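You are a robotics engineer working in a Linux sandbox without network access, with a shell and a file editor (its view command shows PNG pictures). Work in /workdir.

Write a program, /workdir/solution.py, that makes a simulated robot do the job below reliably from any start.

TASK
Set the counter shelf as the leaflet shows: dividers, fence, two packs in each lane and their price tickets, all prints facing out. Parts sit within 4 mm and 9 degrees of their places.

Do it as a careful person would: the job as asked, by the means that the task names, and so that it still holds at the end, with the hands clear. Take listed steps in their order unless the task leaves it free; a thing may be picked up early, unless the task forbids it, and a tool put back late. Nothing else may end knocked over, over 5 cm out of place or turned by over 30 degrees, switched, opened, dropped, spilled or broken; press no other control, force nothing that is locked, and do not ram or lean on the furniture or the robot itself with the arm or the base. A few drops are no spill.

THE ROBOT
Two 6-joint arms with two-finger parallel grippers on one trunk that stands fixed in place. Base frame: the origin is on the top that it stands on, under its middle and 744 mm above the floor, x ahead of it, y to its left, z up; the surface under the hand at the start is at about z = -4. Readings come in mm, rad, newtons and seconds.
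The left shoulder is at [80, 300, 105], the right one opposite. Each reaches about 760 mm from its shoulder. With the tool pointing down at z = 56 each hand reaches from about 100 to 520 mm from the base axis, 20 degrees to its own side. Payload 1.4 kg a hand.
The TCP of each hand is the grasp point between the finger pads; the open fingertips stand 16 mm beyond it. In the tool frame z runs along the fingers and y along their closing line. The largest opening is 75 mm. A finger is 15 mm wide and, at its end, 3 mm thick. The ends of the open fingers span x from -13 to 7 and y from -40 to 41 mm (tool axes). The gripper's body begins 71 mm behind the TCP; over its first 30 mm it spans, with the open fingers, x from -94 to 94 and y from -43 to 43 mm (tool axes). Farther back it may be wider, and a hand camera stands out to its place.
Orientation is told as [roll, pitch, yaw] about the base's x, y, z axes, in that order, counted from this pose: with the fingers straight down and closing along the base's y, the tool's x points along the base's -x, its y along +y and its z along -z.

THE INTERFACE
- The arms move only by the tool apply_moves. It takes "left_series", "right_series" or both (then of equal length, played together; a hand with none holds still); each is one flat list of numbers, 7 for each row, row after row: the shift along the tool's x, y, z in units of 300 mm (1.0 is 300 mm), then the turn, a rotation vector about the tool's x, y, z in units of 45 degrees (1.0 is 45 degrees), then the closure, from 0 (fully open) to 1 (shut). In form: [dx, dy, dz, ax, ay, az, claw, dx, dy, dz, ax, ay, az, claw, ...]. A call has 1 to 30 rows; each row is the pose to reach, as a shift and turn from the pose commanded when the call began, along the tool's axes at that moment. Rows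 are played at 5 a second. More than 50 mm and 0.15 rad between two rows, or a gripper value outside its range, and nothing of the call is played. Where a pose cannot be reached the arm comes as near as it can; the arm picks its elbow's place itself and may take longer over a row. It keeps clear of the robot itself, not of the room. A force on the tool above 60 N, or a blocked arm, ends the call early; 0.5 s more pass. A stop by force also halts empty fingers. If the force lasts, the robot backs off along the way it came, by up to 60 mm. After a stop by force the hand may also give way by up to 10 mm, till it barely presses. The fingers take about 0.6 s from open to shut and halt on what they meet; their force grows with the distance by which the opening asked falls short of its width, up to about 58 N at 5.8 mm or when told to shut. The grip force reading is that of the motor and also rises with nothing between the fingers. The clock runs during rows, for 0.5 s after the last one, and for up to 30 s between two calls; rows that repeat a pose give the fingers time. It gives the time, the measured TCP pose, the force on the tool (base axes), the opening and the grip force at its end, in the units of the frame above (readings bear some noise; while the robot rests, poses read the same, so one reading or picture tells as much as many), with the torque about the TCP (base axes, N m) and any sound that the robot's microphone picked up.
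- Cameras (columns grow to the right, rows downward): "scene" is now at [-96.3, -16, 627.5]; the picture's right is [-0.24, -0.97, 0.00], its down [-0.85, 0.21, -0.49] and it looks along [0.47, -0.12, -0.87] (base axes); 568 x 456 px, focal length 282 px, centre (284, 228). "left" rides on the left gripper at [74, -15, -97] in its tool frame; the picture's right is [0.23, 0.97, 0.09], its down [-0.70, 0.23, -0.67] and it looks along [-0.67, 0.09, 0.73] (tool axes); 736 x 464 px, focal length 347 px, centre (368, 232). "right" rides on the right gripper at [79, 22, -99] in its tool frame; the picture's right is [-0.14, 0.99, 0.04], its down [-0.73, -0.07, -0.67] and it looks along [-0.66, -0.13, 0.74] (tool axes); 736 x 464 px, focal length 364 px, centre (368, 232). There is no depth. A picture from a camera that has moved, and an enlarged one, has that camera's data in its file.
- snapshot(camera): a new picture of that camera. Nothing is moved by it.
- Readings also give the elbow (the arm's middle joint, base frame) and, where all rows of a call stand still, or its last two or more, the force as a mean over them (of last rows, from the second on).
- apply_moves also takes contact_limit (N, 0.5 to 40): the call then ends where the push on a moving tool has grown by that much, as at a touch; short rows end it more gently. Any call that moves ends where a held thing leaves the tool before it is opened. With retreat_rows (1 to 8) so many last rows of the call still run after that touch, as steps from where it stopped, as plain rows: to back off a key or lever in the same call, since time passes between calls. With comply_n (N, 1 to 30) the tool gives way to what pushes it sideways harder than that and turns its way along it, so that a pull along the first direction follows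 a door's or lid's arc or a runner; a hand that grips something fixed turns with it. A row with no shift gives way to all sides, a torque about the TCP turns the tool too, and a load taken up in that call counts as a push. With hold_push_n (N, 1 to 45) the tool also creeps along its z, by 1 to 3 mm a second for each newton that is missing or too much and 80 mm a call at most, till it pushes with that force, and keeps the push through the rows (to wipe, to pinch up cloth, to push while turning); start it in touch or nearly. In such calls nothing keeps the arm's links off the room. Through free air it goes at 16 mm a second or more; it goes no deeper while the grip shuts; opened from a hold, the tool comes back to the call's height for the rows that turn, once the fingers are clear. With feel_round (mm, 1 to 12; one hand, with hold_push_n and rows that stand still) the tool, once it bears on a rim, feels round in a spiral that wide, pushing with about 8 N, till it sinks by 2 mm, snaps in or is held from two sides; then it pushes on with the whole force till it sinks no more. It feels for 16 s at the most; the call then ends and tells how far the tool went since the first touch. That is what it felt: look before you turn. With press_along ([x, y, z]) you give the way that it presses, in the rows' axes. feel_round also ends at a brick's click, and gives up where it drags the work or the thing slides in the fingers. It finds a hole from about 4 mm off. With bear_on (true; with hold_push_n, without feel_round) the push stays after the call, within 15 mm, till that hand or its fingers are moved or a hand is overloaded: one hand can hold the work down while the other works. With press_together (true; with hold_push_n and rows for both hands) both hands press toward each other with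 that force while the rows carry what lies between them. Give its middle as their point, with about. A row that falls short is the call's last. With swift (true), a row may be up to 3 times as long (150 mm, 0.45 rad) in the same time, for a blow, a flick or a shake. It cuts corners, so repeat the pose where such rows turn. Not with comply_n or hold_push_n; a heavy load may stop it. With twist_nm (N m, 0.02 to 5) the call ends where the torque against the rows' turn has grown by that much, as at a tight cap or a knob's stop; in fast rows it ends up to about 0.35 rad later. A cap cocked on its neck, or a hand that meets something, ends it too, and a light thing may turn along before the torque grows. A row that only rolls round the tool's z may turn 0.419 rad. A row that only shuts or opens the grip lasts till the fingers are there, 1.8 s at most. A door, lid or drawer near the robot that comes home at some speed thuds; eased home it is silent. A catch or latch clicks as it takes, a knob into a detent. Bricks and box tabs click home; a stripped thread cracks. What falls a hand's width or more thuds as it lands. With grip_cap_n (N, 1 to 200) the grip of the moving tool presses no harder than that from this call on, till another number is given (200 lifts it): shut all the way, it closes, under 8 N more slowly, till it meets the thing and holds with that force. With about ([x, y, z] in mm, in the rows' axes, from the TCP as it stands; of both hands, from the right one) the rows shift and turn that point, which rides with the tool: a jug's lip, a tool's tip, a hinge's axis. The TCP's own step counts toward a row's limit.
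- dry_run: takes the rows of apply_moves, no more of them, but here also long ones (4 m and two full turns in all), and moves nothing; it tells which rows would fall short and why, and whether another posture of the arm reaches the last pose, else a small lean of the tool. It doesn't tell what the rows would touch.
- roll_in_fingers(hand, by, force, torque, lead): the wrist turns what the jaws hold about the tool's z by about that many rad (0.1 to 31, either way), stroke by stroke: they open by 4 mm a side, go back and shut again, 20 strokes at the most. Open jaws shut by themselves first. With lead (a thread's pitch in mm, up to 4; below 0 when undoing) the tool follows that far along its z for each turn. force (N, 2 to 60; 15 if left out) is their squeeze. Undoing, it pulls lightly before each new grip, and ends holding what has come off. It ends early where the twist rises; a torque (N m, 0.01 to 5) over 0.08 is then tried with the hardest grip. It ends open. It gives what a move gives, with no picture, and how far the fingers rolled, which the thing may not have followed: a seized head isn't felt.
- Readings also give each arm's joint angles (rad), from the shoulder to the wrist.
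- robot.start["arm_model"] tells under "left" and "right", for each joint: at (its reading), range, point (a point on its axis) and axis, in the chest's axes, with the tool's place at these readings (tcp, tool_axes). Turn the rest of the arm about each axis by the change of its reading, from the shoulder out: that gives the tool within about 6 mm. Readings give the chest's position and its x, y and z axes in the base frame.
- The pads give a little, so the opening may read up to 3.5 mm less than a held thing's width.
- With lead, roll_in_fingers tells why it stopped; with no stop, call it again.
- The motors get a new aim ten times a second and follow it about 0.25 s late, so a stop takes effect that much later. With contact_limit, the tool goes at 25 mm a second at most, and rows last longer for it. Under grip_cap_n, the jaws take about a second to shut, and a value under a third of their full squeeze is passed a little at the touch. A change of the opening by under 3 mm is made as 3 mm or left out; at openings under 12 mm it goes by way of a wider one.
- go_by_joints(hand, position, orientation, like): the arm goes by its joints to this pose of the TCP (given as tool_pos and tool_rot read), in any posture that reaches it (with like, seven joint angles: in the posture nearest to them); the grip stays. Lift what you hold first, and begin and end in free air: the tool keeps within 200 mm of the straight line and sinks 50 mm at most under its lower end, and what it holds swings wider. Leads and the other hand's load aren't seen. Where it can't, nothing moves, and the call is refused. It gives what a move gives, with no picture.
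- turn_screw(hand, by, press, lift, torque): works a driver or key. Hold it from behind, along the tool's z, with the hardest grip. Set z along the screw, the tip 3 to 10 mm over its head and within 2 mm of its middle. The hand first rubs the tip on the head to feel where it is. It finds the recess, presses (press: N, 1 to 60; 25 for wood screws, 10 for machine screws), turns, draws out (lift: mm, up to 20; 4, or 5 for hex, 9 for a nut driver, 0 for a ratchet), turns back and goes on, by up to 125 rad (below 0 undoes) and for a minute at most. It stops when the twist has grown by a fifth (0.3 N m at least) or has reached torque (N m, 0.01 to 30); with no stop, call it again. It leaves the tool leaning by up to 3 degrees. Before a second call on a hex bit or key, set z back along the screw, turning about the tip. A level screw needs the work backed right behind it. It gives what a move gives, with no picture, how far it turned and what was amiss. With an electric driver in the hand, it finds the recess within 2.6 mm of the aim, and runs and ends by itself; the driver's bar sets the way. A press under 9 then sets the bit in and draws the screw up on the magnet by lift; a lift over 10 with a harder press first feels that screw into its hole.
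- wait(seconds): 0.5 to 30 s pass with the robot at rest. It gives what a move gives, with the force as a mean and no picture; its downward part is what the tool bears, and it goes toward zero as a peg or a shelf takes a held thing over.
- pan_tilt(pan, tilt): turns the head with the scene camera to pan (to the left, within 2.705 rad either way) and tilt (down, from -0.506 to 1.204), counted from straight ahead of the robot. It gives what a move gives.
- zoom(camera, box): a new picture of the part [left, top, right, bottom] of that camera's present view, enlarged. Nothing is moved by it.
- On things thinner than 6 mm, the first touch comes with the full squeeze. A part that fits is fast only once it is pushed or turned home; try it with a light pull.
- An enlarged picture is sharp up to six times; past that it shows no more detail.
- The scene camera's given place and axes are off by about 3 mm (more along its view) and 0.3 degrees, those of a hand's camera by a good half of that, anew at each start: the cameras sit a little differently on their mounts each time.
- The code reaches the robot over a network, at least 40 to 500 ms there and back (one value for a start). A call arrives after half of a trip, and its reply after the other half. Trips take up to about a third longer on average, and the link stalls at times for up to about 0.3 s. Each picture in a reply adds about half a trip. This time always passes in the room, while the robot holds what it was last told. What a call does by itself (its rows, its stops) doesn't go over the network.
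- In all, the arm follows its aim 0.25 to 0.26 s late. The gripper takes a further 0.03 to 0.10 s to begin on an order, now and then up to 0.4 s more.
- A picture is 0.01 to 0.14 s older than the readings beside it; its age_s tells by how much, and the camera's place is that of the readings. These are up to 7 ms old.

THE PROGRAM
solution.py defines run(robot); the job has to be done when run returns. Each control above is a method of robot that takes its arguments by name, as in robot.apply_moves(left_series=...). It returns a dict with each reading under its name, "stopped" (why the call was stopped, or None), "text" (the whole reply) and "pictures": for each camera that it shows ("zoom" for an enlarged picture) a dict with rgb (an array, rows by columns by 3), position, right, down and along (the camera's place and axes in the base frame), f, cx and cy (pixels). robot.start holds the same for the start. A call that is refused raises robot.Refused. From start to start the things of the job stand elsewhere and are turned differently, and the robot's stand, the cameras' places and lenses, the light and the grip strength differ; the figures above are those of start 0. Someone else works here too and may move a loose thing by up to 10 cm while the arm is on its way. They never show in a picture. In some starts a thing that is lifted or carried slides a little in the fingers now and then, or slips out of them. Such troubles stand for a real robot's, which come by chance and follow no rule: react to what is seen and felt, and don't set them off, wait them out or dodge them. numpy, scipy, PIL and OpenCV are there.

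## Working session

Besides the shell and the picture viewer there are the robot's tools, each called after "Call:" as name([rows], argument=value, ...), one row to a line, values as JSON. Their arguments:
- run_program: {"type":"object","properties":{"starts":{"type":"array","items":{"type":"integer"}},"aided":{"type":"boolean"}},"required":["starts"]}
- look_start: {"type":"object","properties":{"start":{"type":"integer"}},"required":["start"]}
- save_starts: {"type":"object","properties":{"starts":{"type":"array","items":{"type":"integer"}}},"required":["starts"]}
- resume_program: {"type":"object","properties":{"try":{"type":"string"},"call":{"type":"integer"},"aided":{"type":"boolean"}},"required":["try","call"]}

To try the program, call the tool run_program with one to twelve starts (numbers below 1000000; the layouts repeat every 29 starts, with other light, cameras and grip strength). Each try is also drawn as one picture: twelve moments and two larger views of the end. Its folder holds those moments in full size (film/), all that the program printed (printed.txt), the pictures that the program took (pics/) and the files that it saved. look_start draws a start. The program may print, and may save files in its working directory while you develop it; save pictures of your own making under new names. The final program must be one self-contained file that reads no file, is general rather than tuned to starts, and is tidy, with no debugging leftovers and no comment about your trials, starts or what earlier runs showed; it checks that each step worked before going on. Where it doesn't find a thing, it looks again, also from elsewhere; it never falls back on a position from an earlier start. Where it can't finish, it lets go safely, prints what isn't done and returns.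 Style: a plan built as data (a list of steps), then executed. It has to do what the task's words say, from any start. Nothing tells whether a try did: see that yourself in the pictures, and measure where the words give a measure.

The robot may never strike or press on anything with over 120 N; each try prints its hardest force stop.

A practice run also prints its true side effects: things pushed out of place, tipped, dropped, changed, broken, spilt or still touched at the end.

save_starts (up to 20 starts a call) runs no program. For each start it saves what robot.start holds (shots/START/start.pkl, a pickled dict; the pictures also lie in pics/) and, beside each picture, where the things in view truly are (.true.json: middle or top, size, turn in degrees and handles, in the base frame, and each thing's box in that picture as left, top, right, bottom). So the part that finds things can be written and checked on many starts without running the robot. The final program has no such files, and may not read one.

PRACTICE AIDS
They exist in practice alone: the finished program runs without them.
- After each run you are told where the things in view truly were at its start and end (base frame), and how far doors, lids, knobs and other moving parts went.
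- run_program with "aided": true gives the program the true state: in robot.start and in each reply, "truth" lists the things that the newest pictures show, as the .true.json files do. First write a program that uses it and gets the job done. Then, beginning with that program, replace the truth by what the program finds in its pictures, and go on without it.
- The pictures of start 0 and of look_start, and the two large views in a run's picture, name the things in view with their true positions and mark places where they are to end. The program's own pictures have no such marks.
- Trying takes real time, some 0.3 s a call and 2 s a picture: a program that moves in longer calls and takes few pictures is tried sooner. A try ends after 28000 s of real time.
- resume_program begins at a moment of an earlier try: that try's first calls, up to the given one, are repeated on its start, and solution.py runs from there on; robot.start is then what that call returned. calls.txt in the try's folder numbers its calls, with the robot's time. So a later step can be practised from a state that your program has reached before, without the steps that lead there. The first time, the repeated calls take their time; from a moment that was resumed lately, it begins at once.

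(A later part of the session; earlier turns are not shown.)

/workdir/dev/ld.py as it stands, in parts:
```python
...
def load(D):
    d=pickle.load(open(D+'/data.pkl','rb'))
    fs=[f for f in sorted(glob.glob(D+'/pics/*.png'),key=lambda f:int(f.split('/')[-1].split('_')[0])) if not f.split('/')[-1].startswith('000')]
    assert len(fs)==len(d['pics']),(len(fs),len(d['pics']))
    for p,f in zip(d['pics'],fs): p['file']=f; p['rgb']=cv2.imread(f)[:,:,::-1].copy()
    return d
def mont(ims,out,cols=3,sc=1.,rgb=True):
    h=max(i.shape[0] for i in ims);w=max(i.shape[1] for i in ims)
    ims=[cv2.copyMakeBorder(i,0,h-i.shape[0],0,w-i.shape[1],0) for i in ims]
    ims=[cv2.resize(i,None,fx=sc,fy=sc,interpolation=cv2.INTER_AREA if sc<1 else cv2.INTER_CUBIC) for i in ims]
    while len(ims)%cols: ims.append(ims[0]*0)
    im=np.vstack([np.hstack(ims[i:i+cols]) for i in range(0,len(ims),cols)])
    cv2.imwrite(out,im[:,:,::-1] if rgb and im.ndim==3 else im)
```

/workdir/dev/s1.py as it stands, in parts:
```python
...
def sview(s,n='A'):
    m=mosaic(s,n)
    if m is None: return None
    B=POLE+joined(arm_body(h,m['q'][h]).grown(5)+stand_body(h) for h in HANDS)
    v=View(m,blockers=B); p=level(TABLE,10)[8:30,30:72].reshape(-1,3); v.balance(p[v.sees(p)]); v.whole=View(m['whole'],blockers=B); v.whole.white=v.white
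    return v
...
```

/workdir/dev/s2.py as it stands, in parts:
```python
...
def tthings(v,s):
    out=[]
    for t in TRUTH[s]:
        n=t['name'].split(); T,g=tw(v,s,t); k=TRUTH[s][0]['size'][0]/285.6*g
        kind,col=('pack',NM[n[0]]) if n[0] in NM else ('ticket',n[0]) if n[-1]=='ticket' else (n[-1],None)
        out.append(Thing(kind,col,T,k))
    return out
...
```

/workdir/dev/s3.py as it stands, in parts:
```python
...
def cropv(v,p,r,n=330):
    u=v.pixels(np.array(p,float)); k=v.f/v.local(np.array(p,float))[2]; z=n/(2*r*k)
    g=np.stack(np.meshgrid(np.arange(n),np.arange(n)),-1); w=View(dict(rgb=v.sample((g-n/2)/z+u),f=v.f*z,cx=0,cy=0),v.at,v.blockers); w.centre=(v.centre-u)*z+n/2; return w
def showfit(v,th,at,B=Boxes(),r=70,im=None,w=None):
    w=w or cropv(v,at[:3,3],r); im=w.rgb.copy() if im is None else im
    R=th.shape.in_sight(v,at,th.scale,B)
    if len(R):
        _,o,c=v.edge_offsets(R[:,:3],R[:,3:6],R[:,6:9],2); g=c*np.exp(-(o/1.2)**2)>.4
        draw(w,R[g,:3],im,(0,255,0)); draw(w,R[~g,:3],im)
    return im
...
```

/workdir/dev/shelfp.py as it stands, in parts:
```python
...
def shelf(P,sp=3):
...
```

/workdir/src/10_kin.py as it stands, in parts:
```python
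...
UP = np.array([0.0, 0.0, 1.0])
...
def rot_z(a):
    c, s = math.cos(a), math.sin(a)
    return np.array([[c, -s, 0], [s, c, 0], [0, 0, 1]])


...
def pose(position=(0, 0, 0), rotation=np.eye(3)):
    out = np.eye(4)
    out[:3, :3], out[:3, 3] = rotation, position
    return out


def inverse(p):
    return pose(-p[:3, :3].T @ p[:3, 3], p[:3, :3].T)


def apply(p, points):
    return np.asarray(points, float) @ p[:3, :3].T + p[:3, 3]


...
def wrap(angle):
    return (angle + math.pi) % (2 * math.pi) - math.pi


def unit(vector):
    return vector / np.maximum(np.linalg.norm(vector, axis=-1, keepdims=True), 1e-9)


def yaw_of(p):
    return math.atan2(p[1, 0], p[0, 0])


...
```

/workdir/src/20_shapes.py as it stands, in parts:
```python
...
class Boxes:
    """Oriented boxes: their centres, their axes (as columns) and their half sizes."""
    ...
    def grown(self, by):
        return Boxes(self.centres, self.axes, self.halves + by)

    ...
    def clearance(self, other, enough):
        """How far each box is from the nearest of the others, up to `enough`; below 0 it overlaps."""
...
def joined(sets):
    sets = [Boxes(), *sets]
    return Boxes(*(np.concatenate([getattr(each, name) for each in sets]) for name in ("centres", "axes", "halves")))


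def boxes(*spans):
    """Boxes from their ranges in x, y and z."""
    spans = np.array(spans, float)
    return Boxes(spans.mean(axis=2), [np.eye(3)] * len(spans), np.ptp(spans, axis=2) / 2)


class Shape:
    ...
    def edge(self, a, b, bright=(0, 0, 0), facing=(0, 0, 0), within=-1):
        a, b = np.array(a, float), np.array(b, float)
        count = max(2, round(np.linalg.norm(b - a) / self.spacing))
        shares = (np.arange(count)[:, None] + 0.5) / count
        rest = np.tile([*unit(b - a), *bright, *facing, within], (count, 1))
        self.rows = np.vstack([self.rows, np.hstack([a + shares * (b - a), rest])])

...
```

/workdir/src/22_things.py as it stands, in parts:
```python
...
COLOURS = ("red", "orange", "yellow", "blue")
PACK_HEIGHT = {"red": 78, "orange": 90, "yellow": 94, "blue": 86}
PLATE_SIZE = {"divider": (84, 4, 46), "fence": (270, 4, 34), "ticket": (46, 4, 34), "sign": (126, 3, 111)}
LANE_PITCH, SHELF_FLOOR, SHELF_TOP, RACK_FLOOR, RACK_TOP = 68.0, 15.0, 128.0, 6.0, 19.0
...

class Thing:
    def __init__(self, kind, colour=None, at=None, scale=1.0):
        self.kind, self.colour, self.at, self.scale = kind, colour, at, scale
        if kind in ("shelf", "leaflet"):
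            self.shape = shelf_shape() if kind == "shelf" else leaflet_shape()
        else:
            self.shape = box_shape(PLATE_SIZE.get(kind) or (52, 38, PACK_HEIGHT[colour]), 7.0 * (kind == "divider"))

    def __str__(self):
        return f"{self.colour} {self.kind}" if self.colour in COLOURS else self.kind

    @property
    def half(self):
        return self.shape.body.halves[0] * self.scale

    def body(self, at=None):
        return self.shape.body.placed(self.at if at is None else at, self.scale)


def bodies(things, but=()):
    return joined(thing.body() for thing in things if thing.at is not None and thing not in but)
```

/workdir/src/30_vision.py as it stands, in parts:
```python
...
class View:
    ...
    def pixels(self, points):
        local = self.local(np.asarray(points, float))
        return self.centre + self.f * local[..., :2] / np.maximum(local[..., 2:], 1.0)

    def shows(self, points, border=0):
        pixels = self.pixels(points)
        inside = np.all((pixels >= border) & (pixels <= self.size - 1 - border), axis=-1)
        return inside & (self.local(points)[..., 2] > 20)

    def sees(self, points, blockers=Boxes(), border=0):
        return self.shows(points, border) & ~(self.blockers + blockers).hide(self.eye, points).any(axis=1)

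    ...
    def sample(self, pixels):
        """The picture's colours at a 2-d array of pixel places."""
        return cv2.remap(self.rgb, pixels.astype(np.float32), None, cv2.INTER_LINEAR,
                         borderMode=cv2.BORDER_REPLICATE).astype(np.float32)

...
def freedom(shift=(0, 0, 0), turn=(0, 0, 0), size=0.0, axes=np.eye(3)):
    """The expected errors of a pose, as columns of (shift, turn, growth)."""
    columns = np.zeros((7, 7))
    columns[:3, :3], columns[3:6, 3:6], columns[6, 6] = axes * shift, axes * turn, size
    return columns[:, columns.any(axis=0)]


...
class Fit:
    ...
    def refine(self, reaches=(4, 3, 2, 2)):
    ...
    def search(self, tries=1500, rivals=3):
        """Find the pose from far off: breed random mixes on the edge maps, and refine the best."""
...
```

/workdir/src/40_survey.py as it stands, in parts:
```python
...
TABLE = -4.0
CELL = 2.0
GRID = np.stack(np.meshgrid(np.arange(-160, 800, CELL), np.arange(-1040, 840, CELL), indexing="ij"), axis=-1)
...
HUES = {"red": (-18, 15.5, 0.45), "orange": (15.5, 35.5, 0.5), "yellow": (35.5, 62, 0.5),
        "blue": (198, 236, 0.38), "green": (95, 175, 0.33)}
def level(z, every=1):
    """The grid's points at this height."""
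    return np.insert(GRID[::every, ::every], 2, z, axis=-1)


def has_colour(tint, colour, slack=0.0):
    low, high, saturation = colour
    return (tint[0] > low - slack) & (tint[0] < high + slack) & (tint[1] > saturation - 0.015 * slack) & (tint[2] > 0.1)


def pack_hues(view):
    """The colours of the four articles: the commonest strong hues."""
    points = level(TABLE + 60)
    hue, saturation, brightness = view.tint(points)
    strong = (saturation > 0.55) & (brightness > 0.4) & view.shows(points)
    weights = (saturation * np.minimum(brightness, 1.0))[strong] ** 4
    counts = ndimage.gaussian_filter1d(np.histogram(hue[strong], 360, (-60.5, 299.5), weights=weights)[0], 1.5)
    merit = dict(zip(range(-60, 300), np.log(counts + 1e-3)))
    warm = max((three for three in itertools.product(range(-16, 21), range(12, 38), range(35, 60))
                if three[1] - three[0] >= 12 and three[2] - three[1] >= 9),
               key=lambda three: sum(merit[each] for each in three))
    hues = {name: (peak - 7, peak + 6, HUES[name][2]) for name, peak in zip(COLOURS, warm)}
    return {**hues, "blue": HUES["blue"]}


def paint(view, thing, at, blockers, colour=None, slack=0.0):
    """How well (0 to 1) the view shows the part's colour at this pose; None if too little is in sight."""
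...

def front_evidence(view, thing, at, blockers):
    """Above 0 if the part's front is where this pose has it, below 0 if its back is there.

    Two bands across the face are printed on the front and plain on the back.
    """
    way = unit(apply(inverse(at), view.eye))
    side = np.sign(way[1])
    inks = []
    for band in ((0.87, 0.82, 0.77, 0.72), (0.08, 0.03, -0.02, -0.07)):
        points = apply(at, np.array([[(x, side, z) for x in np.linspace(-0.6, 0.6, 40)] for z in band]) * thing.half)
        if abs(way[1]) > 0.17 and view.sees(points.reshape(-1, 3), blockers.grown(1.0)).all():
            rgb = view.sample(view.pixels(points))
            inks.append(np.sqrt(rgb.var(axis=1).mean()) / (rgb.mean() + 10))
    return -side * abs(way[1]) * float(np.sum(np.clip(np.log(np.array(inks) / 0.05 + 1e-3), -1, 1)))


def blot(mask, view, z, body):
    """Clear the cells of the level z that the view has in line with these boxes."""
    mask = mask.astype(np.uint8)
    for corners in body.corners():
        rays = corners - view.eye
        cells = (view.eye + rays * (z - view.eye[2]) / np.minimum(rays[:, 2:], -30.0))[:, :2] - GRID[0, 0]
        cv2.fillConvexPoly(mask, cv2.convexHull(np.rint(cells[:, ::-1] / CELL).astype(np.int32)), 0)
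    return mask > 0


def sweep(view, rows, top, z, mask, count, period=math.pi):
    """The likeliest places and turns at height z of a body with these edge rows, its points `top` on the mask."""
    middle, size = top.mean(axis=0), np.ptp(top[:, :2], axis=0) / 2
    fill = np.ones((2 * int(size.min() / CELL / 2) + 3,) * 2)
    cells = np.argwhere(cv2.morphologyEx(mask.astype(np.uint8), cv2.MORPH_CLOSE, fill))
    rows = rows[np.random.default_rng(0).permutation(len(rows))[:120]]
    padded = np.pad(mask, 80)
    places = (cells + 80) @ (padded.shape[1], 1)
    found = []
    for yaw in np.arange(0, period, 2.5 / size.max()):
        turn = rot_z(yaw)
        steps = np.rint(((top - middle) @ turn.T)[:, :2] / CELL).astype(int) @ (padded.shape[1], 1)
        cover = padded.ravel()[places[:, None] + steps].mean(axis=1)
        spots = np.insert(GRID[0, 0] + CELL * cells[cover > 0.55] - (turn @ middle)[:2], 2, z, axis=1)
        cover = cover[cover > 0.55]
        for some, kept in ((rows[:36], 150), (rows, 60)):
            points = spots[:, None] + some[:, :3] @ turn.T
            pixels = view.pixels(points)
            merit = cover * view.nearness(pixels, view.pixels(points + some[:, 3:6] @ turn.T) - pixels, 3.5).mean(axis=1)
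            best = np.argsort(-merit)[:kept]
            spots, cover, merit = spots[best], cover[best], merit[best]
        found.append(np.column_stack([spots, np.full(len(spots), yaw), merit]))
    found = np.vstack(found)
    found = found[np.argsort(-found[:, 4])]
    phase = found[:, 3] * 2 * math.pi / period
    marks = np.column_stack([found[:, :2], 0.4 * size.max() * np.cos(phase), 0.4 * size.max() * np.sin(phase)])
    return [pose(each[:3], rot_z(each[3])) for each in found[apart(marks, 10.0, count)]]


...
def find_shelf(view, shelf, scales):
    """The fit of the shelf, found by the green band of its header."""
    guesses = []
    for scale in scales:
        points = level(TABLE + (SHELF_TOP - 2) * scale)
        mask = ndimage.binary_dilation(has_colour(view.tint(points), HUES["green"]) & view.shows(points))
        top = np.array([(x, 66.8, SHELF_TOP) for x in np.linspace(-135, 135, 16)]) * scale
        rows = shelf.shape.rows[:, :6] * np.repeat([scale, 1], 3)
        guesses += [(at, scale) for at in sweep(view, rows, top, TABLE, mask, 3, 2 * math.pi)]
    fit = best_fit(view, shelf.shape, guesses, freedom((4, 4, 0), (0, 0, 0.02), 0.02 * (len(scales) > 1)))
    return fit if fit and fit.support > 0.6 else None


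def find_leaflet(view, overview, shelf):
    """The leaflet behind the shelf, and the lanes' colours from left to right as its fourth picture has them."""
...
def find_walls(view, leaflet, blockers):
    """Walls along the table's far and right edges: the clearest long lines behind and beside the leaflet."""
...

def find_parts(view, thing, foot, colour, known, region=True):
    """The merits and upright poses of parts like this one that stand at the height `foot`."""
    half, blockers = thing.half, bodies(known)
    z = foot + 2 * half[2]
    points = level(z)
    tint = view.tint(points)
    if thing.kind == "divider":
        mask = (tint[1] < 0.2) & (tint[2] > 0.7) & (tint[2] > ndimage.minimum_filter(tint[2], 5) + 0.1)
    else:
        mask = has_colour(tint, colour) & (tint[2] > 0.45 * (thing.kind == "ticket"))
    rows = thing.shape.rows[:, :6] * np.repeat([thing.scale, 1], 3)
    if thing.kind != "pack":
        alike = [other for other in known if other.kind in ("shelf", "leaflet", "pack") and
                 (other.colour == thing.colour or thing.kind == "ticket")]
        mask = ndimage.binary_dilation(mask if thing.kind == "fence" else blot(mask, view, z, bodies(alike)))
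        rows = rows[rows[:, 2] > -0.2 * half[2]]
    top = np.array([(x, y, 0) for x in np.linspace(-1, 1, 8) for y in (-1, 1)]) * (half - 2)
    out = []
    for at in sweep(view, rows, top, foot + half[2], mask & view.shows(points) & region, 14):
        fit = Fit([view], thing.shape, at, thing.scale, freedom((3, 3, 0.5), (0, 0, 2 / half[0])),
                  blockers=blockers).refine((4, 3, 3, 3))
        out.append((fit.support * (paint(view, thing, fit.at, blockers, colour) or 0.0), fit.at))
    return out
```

View /workdir/v/a.png

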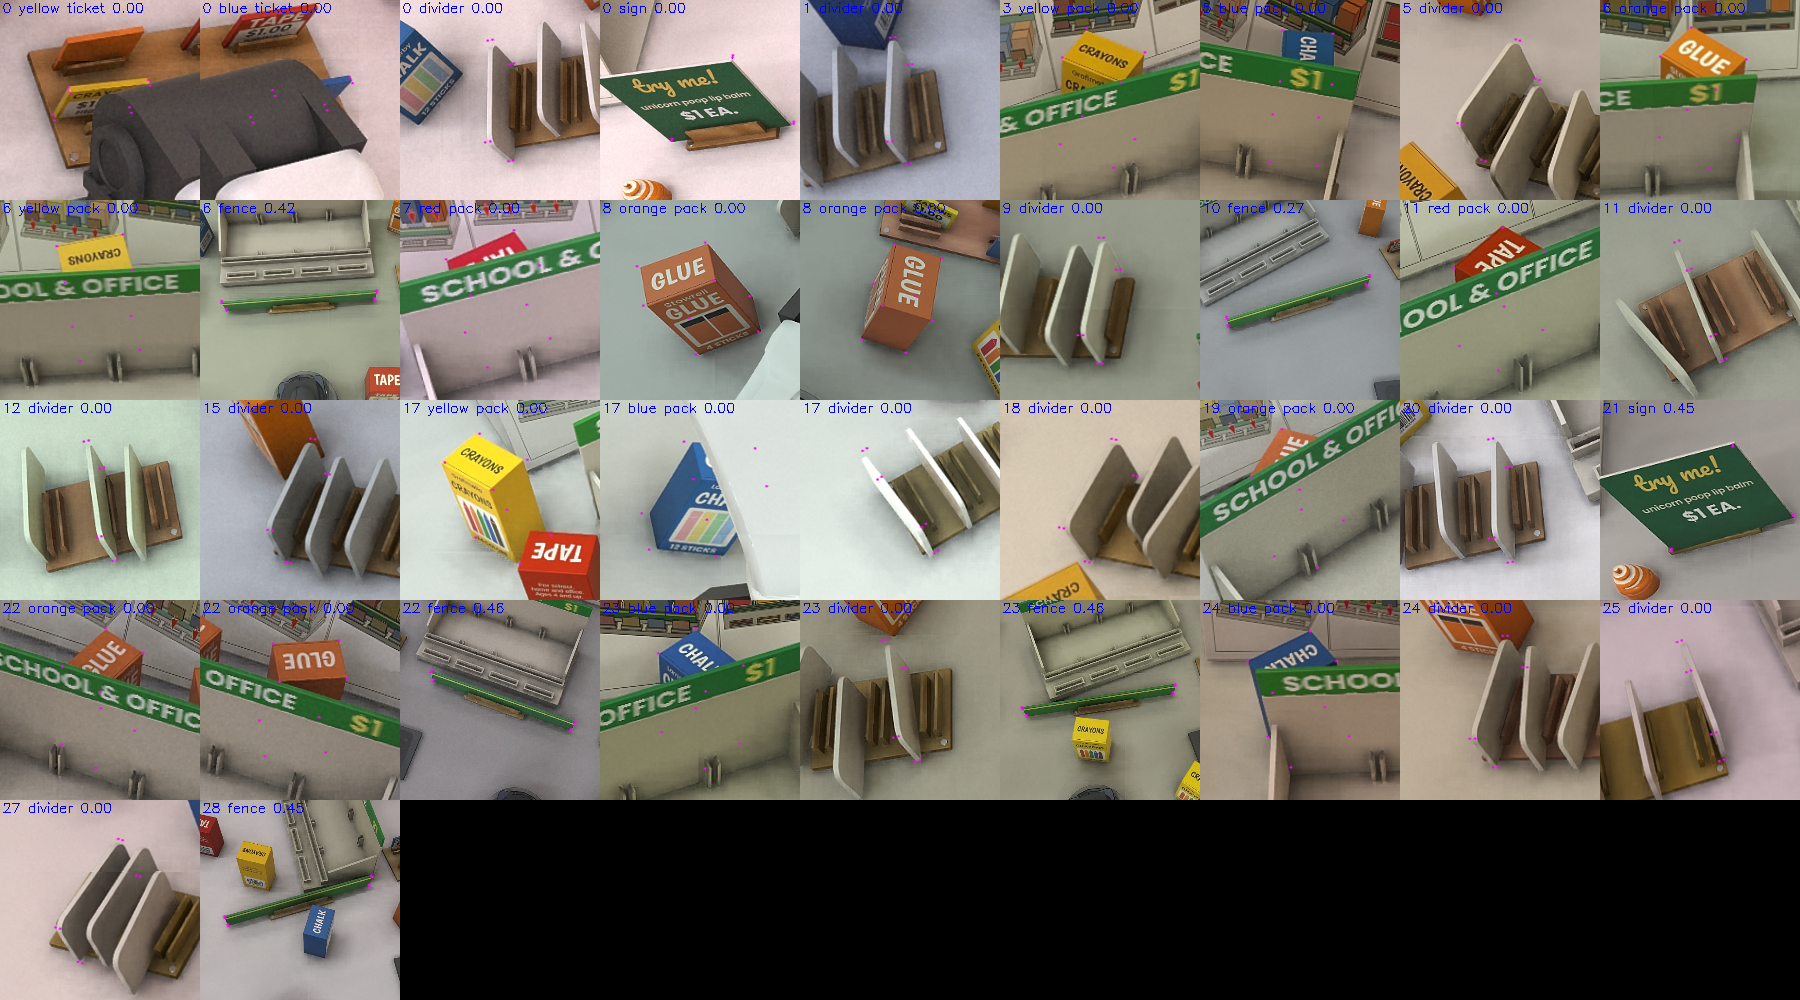

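View /workdir/v/b.png

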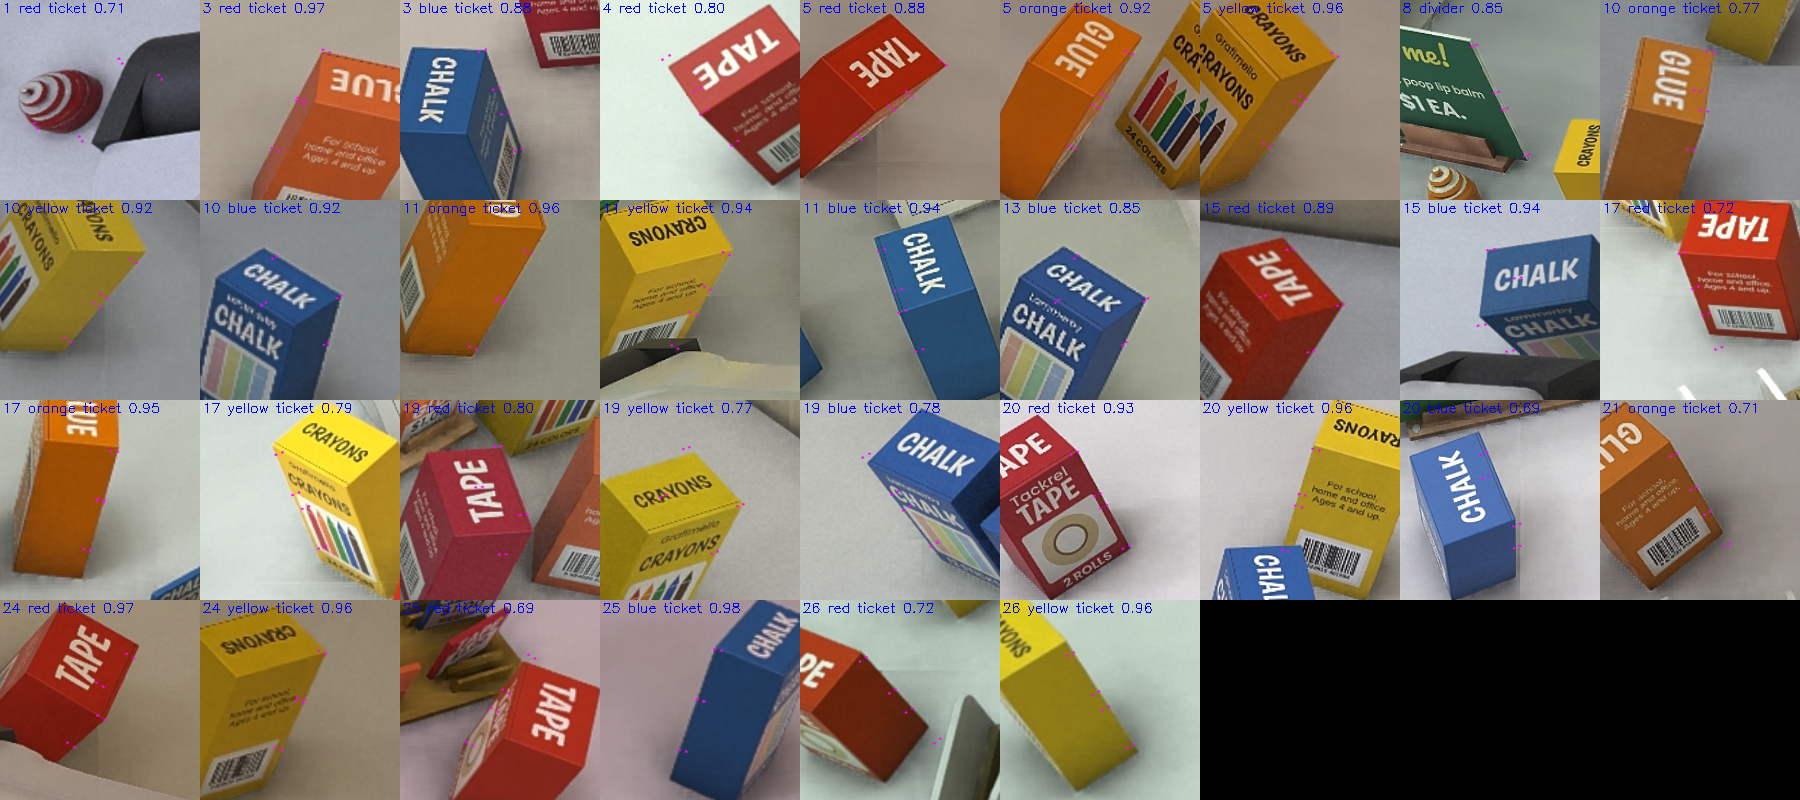

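```bash
cd /workdir && python - <<'E'
s=open('src/40_survey.py').read()
a=s.index('def pack_hues'); b=s.index('def front_evidence')
s=s[:a]+'''def paint(view, thing, at, blockers, slack=0.0):
    """How well (0 to 1) the view shows the part's colour at this pose, and the hue that it has there."""
    low = {"pack": -0.85, "fence": -0.2}.get(thing.kind, 0.7)
    lattice = itertools.product(np.linspace(-0.88, 0.88, 12), (-0.8, 0, 0.8) if thing.kind == "pack" else (0,),
                                np.linspace(low, 0.95, 5))
    points = apply(at, np.array(list(lattice)) * thing.half)
    tint = view.tint(points[view.sees(points, blockers)])
    if thing.kind == "divider":
        return np.sum((tint[1] < 0.22 + 0.015 * slack) & (tint[2] > 0.3)) / max(tint.shape[1], 12), 0.0
    hues = tint[0, has_colour(tint, thing.colour or "green", slack + 4 * (thing.kind == "pack"))]
    return min(1.0, 2 * len(hues) / max(tint.shape[1], 12)), float(np.median(hues)) if len(hues) else 0.0


'''+s[b:]
s=s.replace("    low, high, saturation = colour\n","    low, high, saturation = HUES[colour]\n").replace('has_colour(view.tint(points), HUES["green"])','has_colour(view.tint(points), "green")')
a=s.index('def blot'); b=s.index('def sweep')
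s=s[:a]+'''def shadow(body, z, eye=UP * 1e6):
    """The cells of the level z that the eye has in line with these boxes."""
    mask = np.zeros(GRID.shape[:2], np.uint8)
    for corners in body.corners():
        rays = corners - eye
        cells = (eye + rays * (z - eye[2]) / np.minimum(rays[:, 2:], -10.0))[:, :2] - GRID[0, 0]
        cv2.fillConvexPoly(mask, cv2.convexHull(np.rint(cells[:, ::-1] / CELL).astype(np.int32)), 1)
    return mask > 0


'''+s[b:]
a=s.index('def find_parts')
s=s[:a]+'''def find_parts(view, thing, foot, known):
    """The merits, hues and poses of parts like this one that stand at the height `foot`."""
    half, blockers = thing.half, bodies(known)
    z = foot + 2 * half[2]
    points = level(z)
    tint = view.tint(points)
    rows = thing.shape.rows[:, :6] * np.repeat([thing.scale, 1], 3)
    if thing.kind == "divider":
        mask = (tint[1] < 0.2) & (tint[2] > 0.7) & (tint[2] > ndimage.minimum_filter(tint[2], 5) + 0.1)
    else:
        mask = has_colour(tint, thing.colour or "green", 4 * (thing.kind == "pack"))
        mask &= tint[2] > 0.45 * (thing.kind == "ticket")
    mask &= view.shows(points)
    if thing.kind == "pack":
        taller = blockers[blockers.corners()[:, :, 2].max(axis=1) > z + 20]
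        mask |= shadow(taller, z, view.eye) & ndimage.maximum_filter(ndimage.minimum_filter(mask, 3), 15)
    else:
        bulky = [other for other in known if other.kind not in ("divider", "fence", "ticket")]
        mask = ndimage.binary_dilation(mask)
        mask &= (thing.kind == "fence") | ~shadow(bodies(bulky).grown(4), z, view.eye)
        rows = rows[rows[:, 2] > -0.2 * half[2]]
    top = np.array([(x, y, 0) for x in np.linspace(-1, 1, 8) for y in (-1, 1)]) * (half - 2)
    out = []
    for at in sweep(view, rows, top, foot + half[2], mask & ~shadow(blockers.grown(3), z), 14):
        fit = Fit([view], thing.shape, at, thing.scale, freedom((3, 3, 0.5), (0, 0, 2 / half[0])),
                  blockers=blockers).refine((4, 3, 3, 3))
        share, hue = paint(view, thing, fit.at, blockers)
        out.append((fit.support * share * min(1.0, 0.6 + fit.seen / len(thing.shape.rows)), hue, fit.at))
    return out
'''
open('src/40_survey.py','w').write(s)
s=open('src/22_things.py').read()
s=s.replace('"sign": (126, 3, 111)','"sign": (124.5, 3, 112)')
s=s.replace('''class Thing:
    def __init__(self, kind, colour=None, at=None, scale=1.0):
        self.kind, self.colour, self.at, self.scale = kind, colour, at, scale
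''','''class Thing:
    """A thing and what is known of it: its pose, its hue, how sure its facing is, its pose in the shelf."""

    def __init__(self, kind, colour=None, at=None, scale=1.0):
        self.kind, self.colour, self.at, self.scale = kind, colour, at, scale
        self.hue, self.front, self.seat = None, 0.0, None
''')
open('src/22_things.py','w').write(s)
E
cat > src/45_world.py <<'E'


# ---------------------------------------------------------------------------
# What is known of the table
# ---------------------------------------------------------------------------

HALF_TURN = pose(rotation=rot_z(math.pi))
LEAST_MERIT = {"pack": 0.5, "sign": 0.3, "fence": 0.45, "divider": 0.6, "ticket": 0.5}
CLUTTER_CELLS, CLUTTER_HEIGHT = 10, 45.0


class World:
    def __init__(self):
        self.shelf, self.leaflet, self.sign, self.lanes = Thing("shelf"), Thing("leaflet"), Thing("sign"), None
        self.parts = [Thing("divider") for _ in range(3)] + [Thing("fence")]
        self.parts += [Thing(kind, colour) for kind in ("pack", "pack", "ticket") for colour in COLOURS]
        self.walls = self.clutter = Boxes()
        self.bare, self.taken, self.racks = (np.zeros(GRID.shape[:2], bool) for _ in range(3))

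    @property
    def known(self):
        return [thing for thing in (self.shelf, self.leaflet, self.sign, *self.parts) if thing.at is not None]

    @property
    def missing(self):
        return [part for part in self.parts if part.at is None]

    def move_shelf(self, at):
        self.shelf.at = at
        for part in self.parts:
            if part.seat is not None:
                part.at = at @ part.seat

    def take_in_fixtures(self, view, overview):
        """Find the shelf, the leaflet and the walls, as far as they are not known."""
        if self.shelf.at is None:
            fit = find_shelf(view, self.shelf, (self.shelf.scale,) if self.lanes else (0.93, 0.97, 1.01, 1.05, 1.09))
            if fit:
                self.move_shelf(fit.at)
                for thing in (self.shelf, self.sign, *self.parts):
                    thing.scale = fit.scale
        if self.shelf.at is not None and not self.lanes:
            leaflet, self.lanes = find_leaflet(view, overview, self.shelf)
            if leaflet:
                self.leaflet = leaflet
                self.walls = find_walls(overview, leaflet, bodies(self.known))

    def take_in_parts(self, view):
        """Find in this view what is missing, and note which way the parts face and where the table is bare."""
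        for kind, least in LEAST_MERIT.items():
            foot, found = TABLE + RACK_FLOOR * self.shelf.scale * (kind != "pack"), True
            while found:
                wanted = [each for each in (self.sign, *self.parts) if each.kind == kind and each.at is None]
                finds = [(*find, colour) for colour, thing in {each.colour: each for each in wanted}.items()
                         for find in find_parts(view, thing, foot, self.known)]
                found = False
                for merit, hue, at, colour in sorted(finds, key=lambda find: -find[0]):
                    thing = next((each for each in wanted if each.colour == colour and each.at is None), None)
                    if thing and merit > least and self.could_be(thing, at, hue):
                        thing.at, thing.hue, thing.front, found = at, hue, 0.0, True
                        thing.merit = merit
        self.note_facing(view)
        self.note_table(view)

    def could_be(self, thing, at, hue):
        """Whether there is room for the thing here, and its hue goes with those of its kind."""
        for other in self.parts:
            if thing.colour and other.kind == thing.kind and other.hue is not None:
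                order = np.sign(COLOURS.index(thing.colour) - COLOURS.index(other.colour))
                if order * (hue - other.hue) < 6 if order else abs(hue - other.hue) > 9:
                    return False
        return thing.body(at).clearance(bodies(self.known) + self.walls, 9)[0] > (4 if thing.kind == "divider" else -4)

    def note_facing(self, view, parts=None):
        for part in parts or self.parts:
            if part.colour and part.at is not None and part.seat is None:
                part.front += front_evidence(view, part, part.at, bodies(self.known, [part]))
                if part.front < 0:
                    part.at, part.front = part.at @ HALF_TURN, -part.front

    def note_table(self, view):
        points = level(TABLE + 10)
        hidden = shadow(bodies(self.known).grown(6) + view.blockers, TABLE + 10, view.eye)
        seen = view.shows(points) & ~hidden & ~shadow(self.walls.grown(25), TABLE) & (GRID[..., 0] > 40)
        seen &= np.linalg.norm(GRID - view.eye[:2], axis=-1) < 1.6 * view.eye[2]
        _, saturation, brightness = view.tint(points)
        self.taken |= seen & ndimage.binary_opening((saturation > 0.3) | (brightness < 0.3))
        self.bare |= seen & (saturation < 0.2) & (ndimage.morphological_gradient(brightness, 2) < 0.1)
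        plates = [part for part in self.parts if part.kind != "pack" and part.seat is None]
        self.racks |= shadow(bodies(plates).grown(60), TABLE)
        tiles = [mask.reshape(-1, CLUTTER_CELLS, mask.shape[1] // CLUTTER_CELLS, CLUTTER_CELLS).mean(axis=(1, 3))
                 for mask in (self.taken, self.racks)]
        side = CELL * CLUTTER_CELLS
        self.clutter = joined(boxes([(x, x + side), (y, y + side), (TABLE, TABLE + height)]) for (x, y), height in zip(
            GRID[::CLUTTER_CELLS, ::CLUTTER_CELLS][tiles[0] > 0.1],
            np.where(tiles[1] > 0, RACK_TOP * self.shelf.scale, CLUTTER_HEIGHT)[tiles[0] > 0.1]))
E
cat > dev/w1.py <<'E'
from s3 import *
for s in map(int,sys.argv[1:]):
    W=World(); t0=time.time()
    for n in 'AB':
        v=sview(s,n)
        if v is None or not W.missing: break
        W.take_in_fixtures(v,v.whole); W.take_in_parts(v)
    v=sview(s); TT=tthings(v,s); d=(W.shelf.at-TT[0].at)[:3,3]; o=''
    for p in W.parts:
        if p.at is None: o+=f' MISS({p})'; continue
        tr=[t for t in TT if (t.kind,t.colour)==(p.kind,p.colour)]
        if not tr: continue
        t=min(tr,key=lambda t:np.linalg.norm((t.at-p.at)[:2,3]+d[:2])); e=np.linalg.norm((t.at-p.at)[:2,3]+d[:2]); a=math.degrees(wrap(yaw_of(t.at)-yaw_of(p.at)))
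        if e>9 or 5<abs(a)<175: o+=f' OFF({p} {e:.0f} {a:.0f} m{p.merit:.2f})'
        elif p.colour and abs(a)>90: o+=f' FLIP({p} {p.front:.2f})'
        elif p.colour and p.front<.15: o+=f' ?{p.kind[0]}{p.front:.2f}'
    print(s,n,round(time.time()-t0),'nosign'*(W.sign.at is None),len(W.clutter),o,flush=True)
    pickle.dump(W,open(f'dev/cache/w{s}.pkl','wb'))
E
export OMP_NUM_THREADS=1 OPENBLAS_NUM_THREADS=1; python dev/w1.py $(seq 0 14) >/tmp/a & python dev/w1.py $(seq 15 28) >/tmp/b; wait; cat /tmp/a /tmp/b
```

```text
0 B 8  35  ?p0.00 FLIP(orange ticket 0.05) MISS(yellow ticket) MISS(blue ticket)
1 B 11  94  MISS(divider) MISS(divider) FLIP(red pack 0.00) ?p0.00 ?t0.10 FLIP(blue ticket 0.36)
2 B 8  80  OFF(orange pack 1 6 m0.66) OFF(yellow pack 4 8 m0.68) ?t0.02 FLIP(blue ticket 0.02)
3 B 10  133  ?p0.00 FLIP(red pack 0.00) ?p0.00 MISS(yellow pack)
4 B 8  78  OFF(fence 37 -180 m0.75) ?p0.00 OFF(orange pack 15 -178 m0.59) FLIP(yellow pack 0.00)
5 B 11  93  ?p0.00 ?p0.00 ?p0.00 OFF(blue pack 19 99 m0.63)
6 B 10  85  MISS(orange pack) MISS(yellow pack)
7 B 10  140  ?p0.00 ?p0.00 MISS(red pack) ?p0.00 FLIP(yellow ticket 0.38)
8 B 8  52  OFF(divider 450 -37 m0.67) OFF(fence 10 180 m0.81) FLIP(red pack 0.00) FLIP(orange pack 0.00) FLIP(blue pack 0.00)
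9 B 13  73  MISS(divider) FLIP(red pack 0.00) FLIP(orange pack 0.00) ?p0.09 ?p0.00 OFF(orange pack 7 12 m0.54)
10 B 9  85  OFF(fence 14 180 m0.69) FLIP(yellow pack 0.00) ?p0.00 ?t0.05
11 B 13  138  MISS(divider) OFF(fence 11 180 m0.83) FLIP(red pack 0.00) ?p0.00 ?p0.00 ?p0.00 ?t0.12 FLIP(blue ticket 0.35)
12 B 13  77  MISS(divider) OFF(fence 39 -180 m0.68) FLIP(yellow pack 0.00)
13 B 11  93  MISS(divider) FLIP(yellow pack 0.00) ?t0.11 FLIP(yellow ticket 0.21)
14 B 12  143  ?p0.00 FLIP(red pack 0.00) FLIP(yellow pack 0.00) FLIP(orange ticket 0.94) OFF(blue ticket 144 -38 m0.91)
15 B 9  77  OFF(divider 519 -65 m0.66) FLIP(red pack 0.00) FLIP(blue pack 0.00) ?p0.03 FLIP(orange pack 0.00) ?p0.00 ?t0.07
16 B 17  74 
17 B 11  88  MISS(divider) ?p0.00 FLIP(yellow pack 0.00) ?t0.11
18 B 11  58  MISS(divider) FLIP(orange pack 0.00) FLIP(orange pack 0.00) ?p0.00 FLIP(blue pack 0.00)
19 B 8  103  ?p0.00 OFF(orange pack 44 -161 m0.56) ?p0.00
20 B 11  68  OFF(divider 455 -38 m0.60) FLIP(orange pack 0.00) ?p0.00 ?p0.00 FLIP(orange pack 0.00)
21 B 16  97  OFF(divider 469 -26 m0.61) FLIP(blue pack 0.00) FLIP(red pack 0.00) OFF(yellow pack 15 1 m0.63) OFF(yellow ticket 10 -1 m0.62)
22 B 12  82  MISS(orange pack) FLIP(blue pack 0.00) MISS(orange pack) FLIP(yellow pack 0.00) ?p0.00 ?t0.14 FLIP(orange ticket 0.66)
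23 B 17  85  MISS(divider) OFF(fence 18 180 m0.83) FLIP(orange pack 0.70) MISS(blue pack)
24 B 15  124  MISS(divider) MISS(divider) FLIP(red pack 0.00) OFF(blue pack 15 107 m0.80)
25 B 9  75  OFF(divider 23 0 m0.73) ?p0.00 ?p0.00 ?p0.00 ?p0.06
26 B 8  69  ?p0.00 FLIP(yellow pack 0.00) FLIP(blue pack 0.00) FLIP(yellow ticket 0.06)
27 B 14  54  FLIP(red pack 0.00) FLIP(orange pack 0.00) FLIP(blue pack 0.00) FLIP(red pack 0.00) ?p0.12 ?p0.00 ?p0.15
28 B 9  74  OFF(fence 11 180 m0.79) FLIP(blue pack 0.00) ?t0.07
```

```bash
cd /workdir && cat > dev/w2.py <<'E'
from s3 import *
ims=[]
for a in sys.argv[1:]:
    s,kind,*col=a.split(','); s=int(s); col=col[0] if col else None
    W=pickle.load(open(f'dev/cache/w{s}.pkl','rb')); v=sview(s); TT=tthings(v,s); d=(W.shelf.at-TT[0].at)[:3,3]
    tr=[t for t in TT if (t.kind,t.colour)==(kind,col)]; P=[p for p in W.parts if (p.kind,p.colour)==(kind,col) and p.at is not None]
    t=max(tr,key=lambda t:min([np.linalg.norm((t.at-p.at)[:2,3]+d[:2])+3*abs(wrap(yaw_of(t.at)-yaw_of(p.at)))*(col is not None) for p in P]+[999]))
    w=cropv(v,t.at[:3,3]+d,t.half.max()*1.3+15,300); im=w.rgb.copy()
    for p in P: showfit(v,p,p.at,bodies(W.known,[p]),im=im,w=w)
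    cv2.putText(im,a+' '+' '.join('%.2f'%p.merit for p in P),(2,12),0,.45,(0,0,255)); ims.append(im)
mont(ims,'v/a.png',6)
E
python dev/w2.py 1,divider 8,divider 9,divider 11,divider 12,divider 13,divider 17,divider 18,divider 23,divider 24,divider 25,divider 21,divider 2,pack,orange 2,pack,yellow 4,pack,orange 9,pack,orange 21,pack,yellow 23,pack,orange 22,ticket,orange 1,ticket,blue 7,ticket,yellow 11,ticket,blue 21,ticket,yellow 13,ticket,yellow
```

```text
(no output)
```

View /workdir/v/a.png

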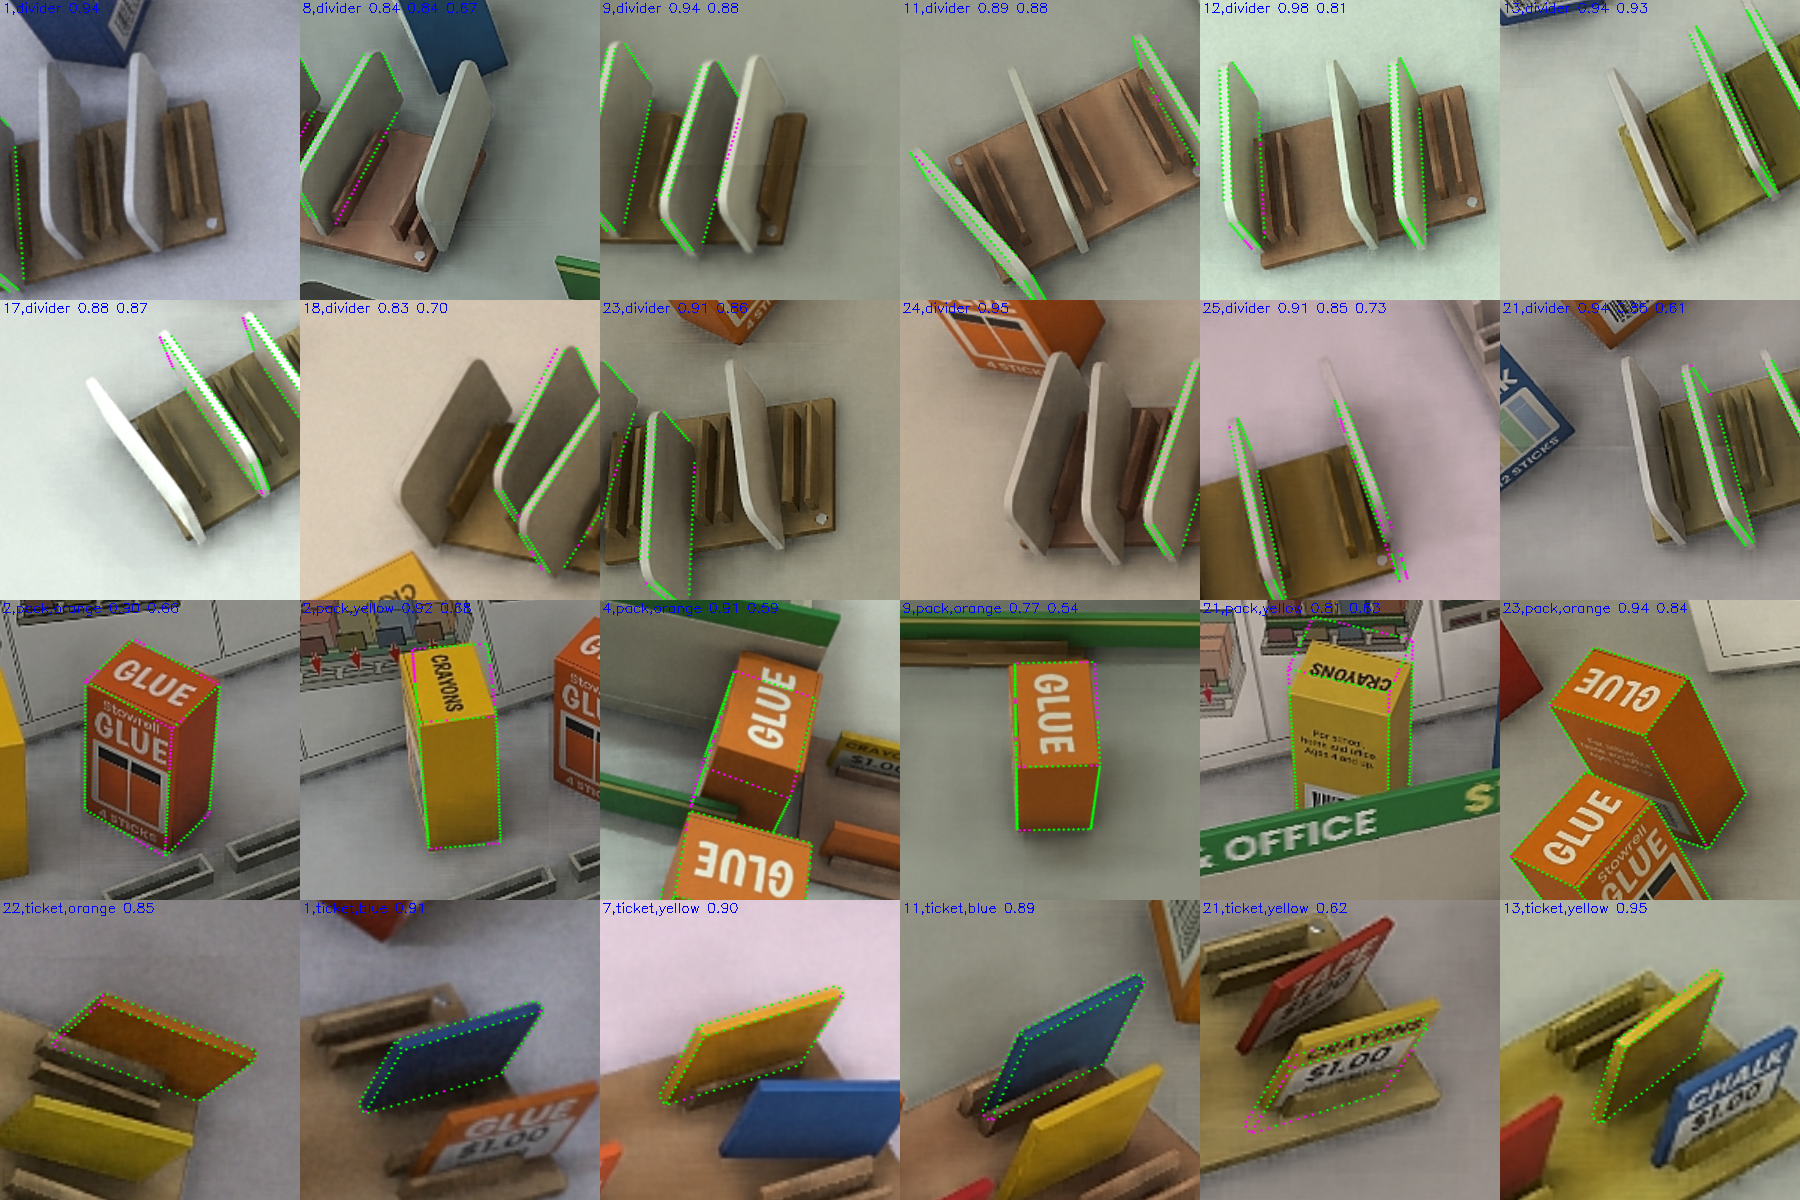

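```bash
cd /workdir && python - <<'E'
s=open('src/40_survey.py').read()
a=s.index('def front_evidence'); b=s.index('def shadow')
s=s[:a]+'''def front_evidence(view, thing, at, blockers):
    """Above 0 if the part's front is where this pose has it, below 0 if its back is there.

    Some bands across the face are printed on the front and plain on the back.
    """
    eye = apply(inverse(at), view.eye)
    side, pixels_per_mm = np.sign(eye[1]), view.f * abs(eye[1]) / (eye @ eye)
    ink = 0.0
    for high, low in ((0.87, 0.72), (0.06, -0.07)) if thing.kind == "pack" else ((0.8, 0.65), (0.65, 0.5)):
        band = np.array([[(x, side, z) for x in np.linspace(-0.6, 0.6, 40)] for z in np.linspace(high, low, 4)])
        points = apply(at, band * thing.half)
        if abs(unit(eye)[1]) > 0.2 and view.sees(points.reshape(-1, 3), blockers.grown(1.0)).all():
            rgb = view.sample(view.pixels(points))
            ink += np.clip(math.log(np.sqrt(rgb.var(axis=1).mean()) / (rgb.mean() + 10) / 0.05 + 1e-3), -1, 1)
    return float(-side * min(pixels_per_mm, 2.0) * ink)


'''+s[b:]
a=s.index('def find_parts')
s=s[:a]+'''def find_parts(view, thing, foot, known, region):
    """The merits, hues and poses of parts like this one that stand at the height `foot` in this region."""
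    half, blockers = thing.half, bodies(known)
    z = foot + 2 * half[2]
    points = level(z)
    tint = view.tint(points)
    rows = thing.shape.rows[:, :6] * np.repeat([thing.scale, 1], 3)
    if thing.kind == "divider":
        mask = (tint[1] < 0.2) & (tint[2] > 0.7) & (tint[2] > ndimage.uniform_filter(tint[2], 7) + 0.04)
    else:
        mask = has_colour(tint, thing.colour or "green", 4 * (thing.kind == "pack"))
        mask &= tint[2] > 0.45 * (thing.kind == "ticket")
    mask &= view.shows(points) & region
    if thing.kind == "pack":
        taller = blockers[blockers.corners()[:, :, 2].max(axis=1) > z + 20]
        mask |= shadow(taller, z, view.eye) & ndimage.maximum_filter(ndimage.minimum_filter(mask, 3), 11)
    else:
        bulky = [other for other in known if other.kind not in ("divider", "fence", "ticket")]
        mask = ndimage.binary_dilation(mask)
        mask &= (thing.kind == "fence") | ~shadow(bodies(bulky).grown(2) + view.blockers, z, view.eye)
        rows = rows[rows[:, 2] > -0.2 * half[2]]
    top = np.array([(x, y, 0) for x in np.sin(np.linspace(-1.3, 1.3, 10)) for y in (-1, 1)]) * (half - 3).clip(0)
    loose, out = freedom((3, 3, 0.5), (0, 0, 2 / half[0])), []
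    for at in sweep(view, rows, top, foot + half[2], mask & ~shadow(blockers.grown(3), z), 24):
        fit = Fit([view], thing.shape, at, thing.scale, loose, blockers=blockers).refine((4, 3, 3))
        if fit.support * paint(view, thing, fit.at, blockers)[0] > 0.3:
            fit = max(fit, Fit([view], thing.shape, fit.at, thing.scale, 2 * loose, blockers=blockers).search(320, 2),
                      key=lambda each: each.support)
            share, hue = paint(view, thing, fit.at, blockers)
            out.append((fit.support * share * min(1.0, 0.55 + fit.seen / len(thing.shape.rows)), hue, fit.at))
    return out
'''
open('src/40_survey.py','w').write(s)
s=open('src/45_world.py').read()
s=s.replace("find_parts(view, thing, foot, self.known)]","find_parts(view, thing, foot, self.known, region)]")
s=s.replace('''        for kind, least in LEAST_MERIT.items():
''','''        region = ~shadow(self.walls, TABLE) & (np.linalg.norm(GRID - self.shelf.at[:2, 3], axis=-1) < 680)
        for kind, least in LEAST_MERIT.items():
''').replace('"divider": 0.6','"divider": 0.68').replace('"pack": 0.5','"pack": 0.6')
open('src/45_world.py','w').write(s)
s=open('src/20_shapes.py').read()
s=s.replace("count = max(2, round(np.linalg.norm(b - a) / self.spacing))","count = min(max(2, round(np.linalg.norm(b - a) / self.spacing)), 48)")
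open('src/20_shapes.py','w').write(s)
E
sed -i "s/elif p.colour and abs(a)>90: /elif p.colour and abs(a)>90 and p.front>0: /; /?{p.kind/d" dev/w1.py
cat > dev/par.sh <<'E'
#!/bin/bash
export OMP_NUM_THREADS=1 OPENBLAS_NUM_THREADS=1; cd /workdir; python dev/$1.py $(seq 0 14) >/tmp/a 2>&1 & python dev/$1.py $(seq 15 28) >/tmp/b 2>&1; wait; cat /tmp/a /tmp/b
E
chmod +x dev/par.sh; dev/par.sh w1
```

```text
0 B 9  35  FLIP(orange ticket 0.40) MISS(yellow ticket) MISS(blue ticket)
1 B 9  84  FLIP(blue ticket 0.30)
2 B 9  76 
3 B 10  134 
4 B 8  79 
5 B 9  62 
6 B 9  92 
7 B 10  127  MISS(red pack)
8 B 9  54  OFF(divider 452 -37 m0.78)
9 B 9  69 
10 B 8  87 
11 B 9  136  OFF(divider 10 -1 m0.82) FLIP(blue ticket 0.29)
12 B 9  66 
13 B 8  87  FLIP(yellow ticket 0.25)
14 B 10  142  FLIP(orange ticket 0.47) OFF(blue ticket 135 -38 m0.68)
15 B 10  76  OFF(divider 474 -33 m0.81)
16 B 10  82 
17 B 11  87 
18 B 11  61  MISS(divider)
19 B 10  103  MISS(orange pack)
20 B 10  59  OFF(divider 465 -37 m0.70)
21 B 9  95 
22 B 10  74  FLIP(orange ticket 0.47)
23 B 10  78  FLIP(orange pack 0.34)
24 B 12  116  MISS(divider)
25 B 8  75 
26 B 8  66  FLIP(yellow ticket 0.11)
27 B 8  56 
28 B 8  75 
```

```bash
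cd /workdir && cat > dev/w3.py <<'E'
from s3 import *
ims=[]
for s in (8,15,20):
    W=pickle.load(open(f'dev/cache/w{s}.pkl','rb')); v=sview(s); p=W.parts[2]
    ims.append(showfit(v,p,p.at,r=110)); ims.append(showfit(v,W.sign,W.sign.at,r=110))
for s,c in ((0,'orange'),(1,'blue'),(22,'orange'),(14,'orange'),(14,'blue')):
    W=pickle.load(open(f'dev/cache/w{s}.pkl','rb')); v=sview(s,'AB'[s==14]); p=[p for p in W.parts if p.kind=='ticket' and p.colour==c][0]
    ims.append(showfit(v,p,p.at,r=50))
s=18;W=pickle.load(open(f'dev/cache/w{s}.pkl','rb')); v=sview(s); p=W.parts[0]; tint=v.tint(level(p.at[2,3]+p.half[2]))
mask = (tint[1] < 0.2) & (tint[2] > 0.7) & (tint[2] > ndimage.uniform_filter(tint[2], 7) + 0.04)
i,j=((p.at[:2,3]-GRID[0,0])/2).astype(int); c=np.dstack([tint[2]*150,tint[2]*150+mask*60,tint[2]*150])[i-40:i+40,j-40:j+40][::-1,::-1]
ims.append(cv2.resize(c.clip(0,255).astype(np.uint8),(330,330),interpolation=0))
mont(ims,'v/a.png',6,.9)
E
python dev/w3.py
```

```text
(no output)
```

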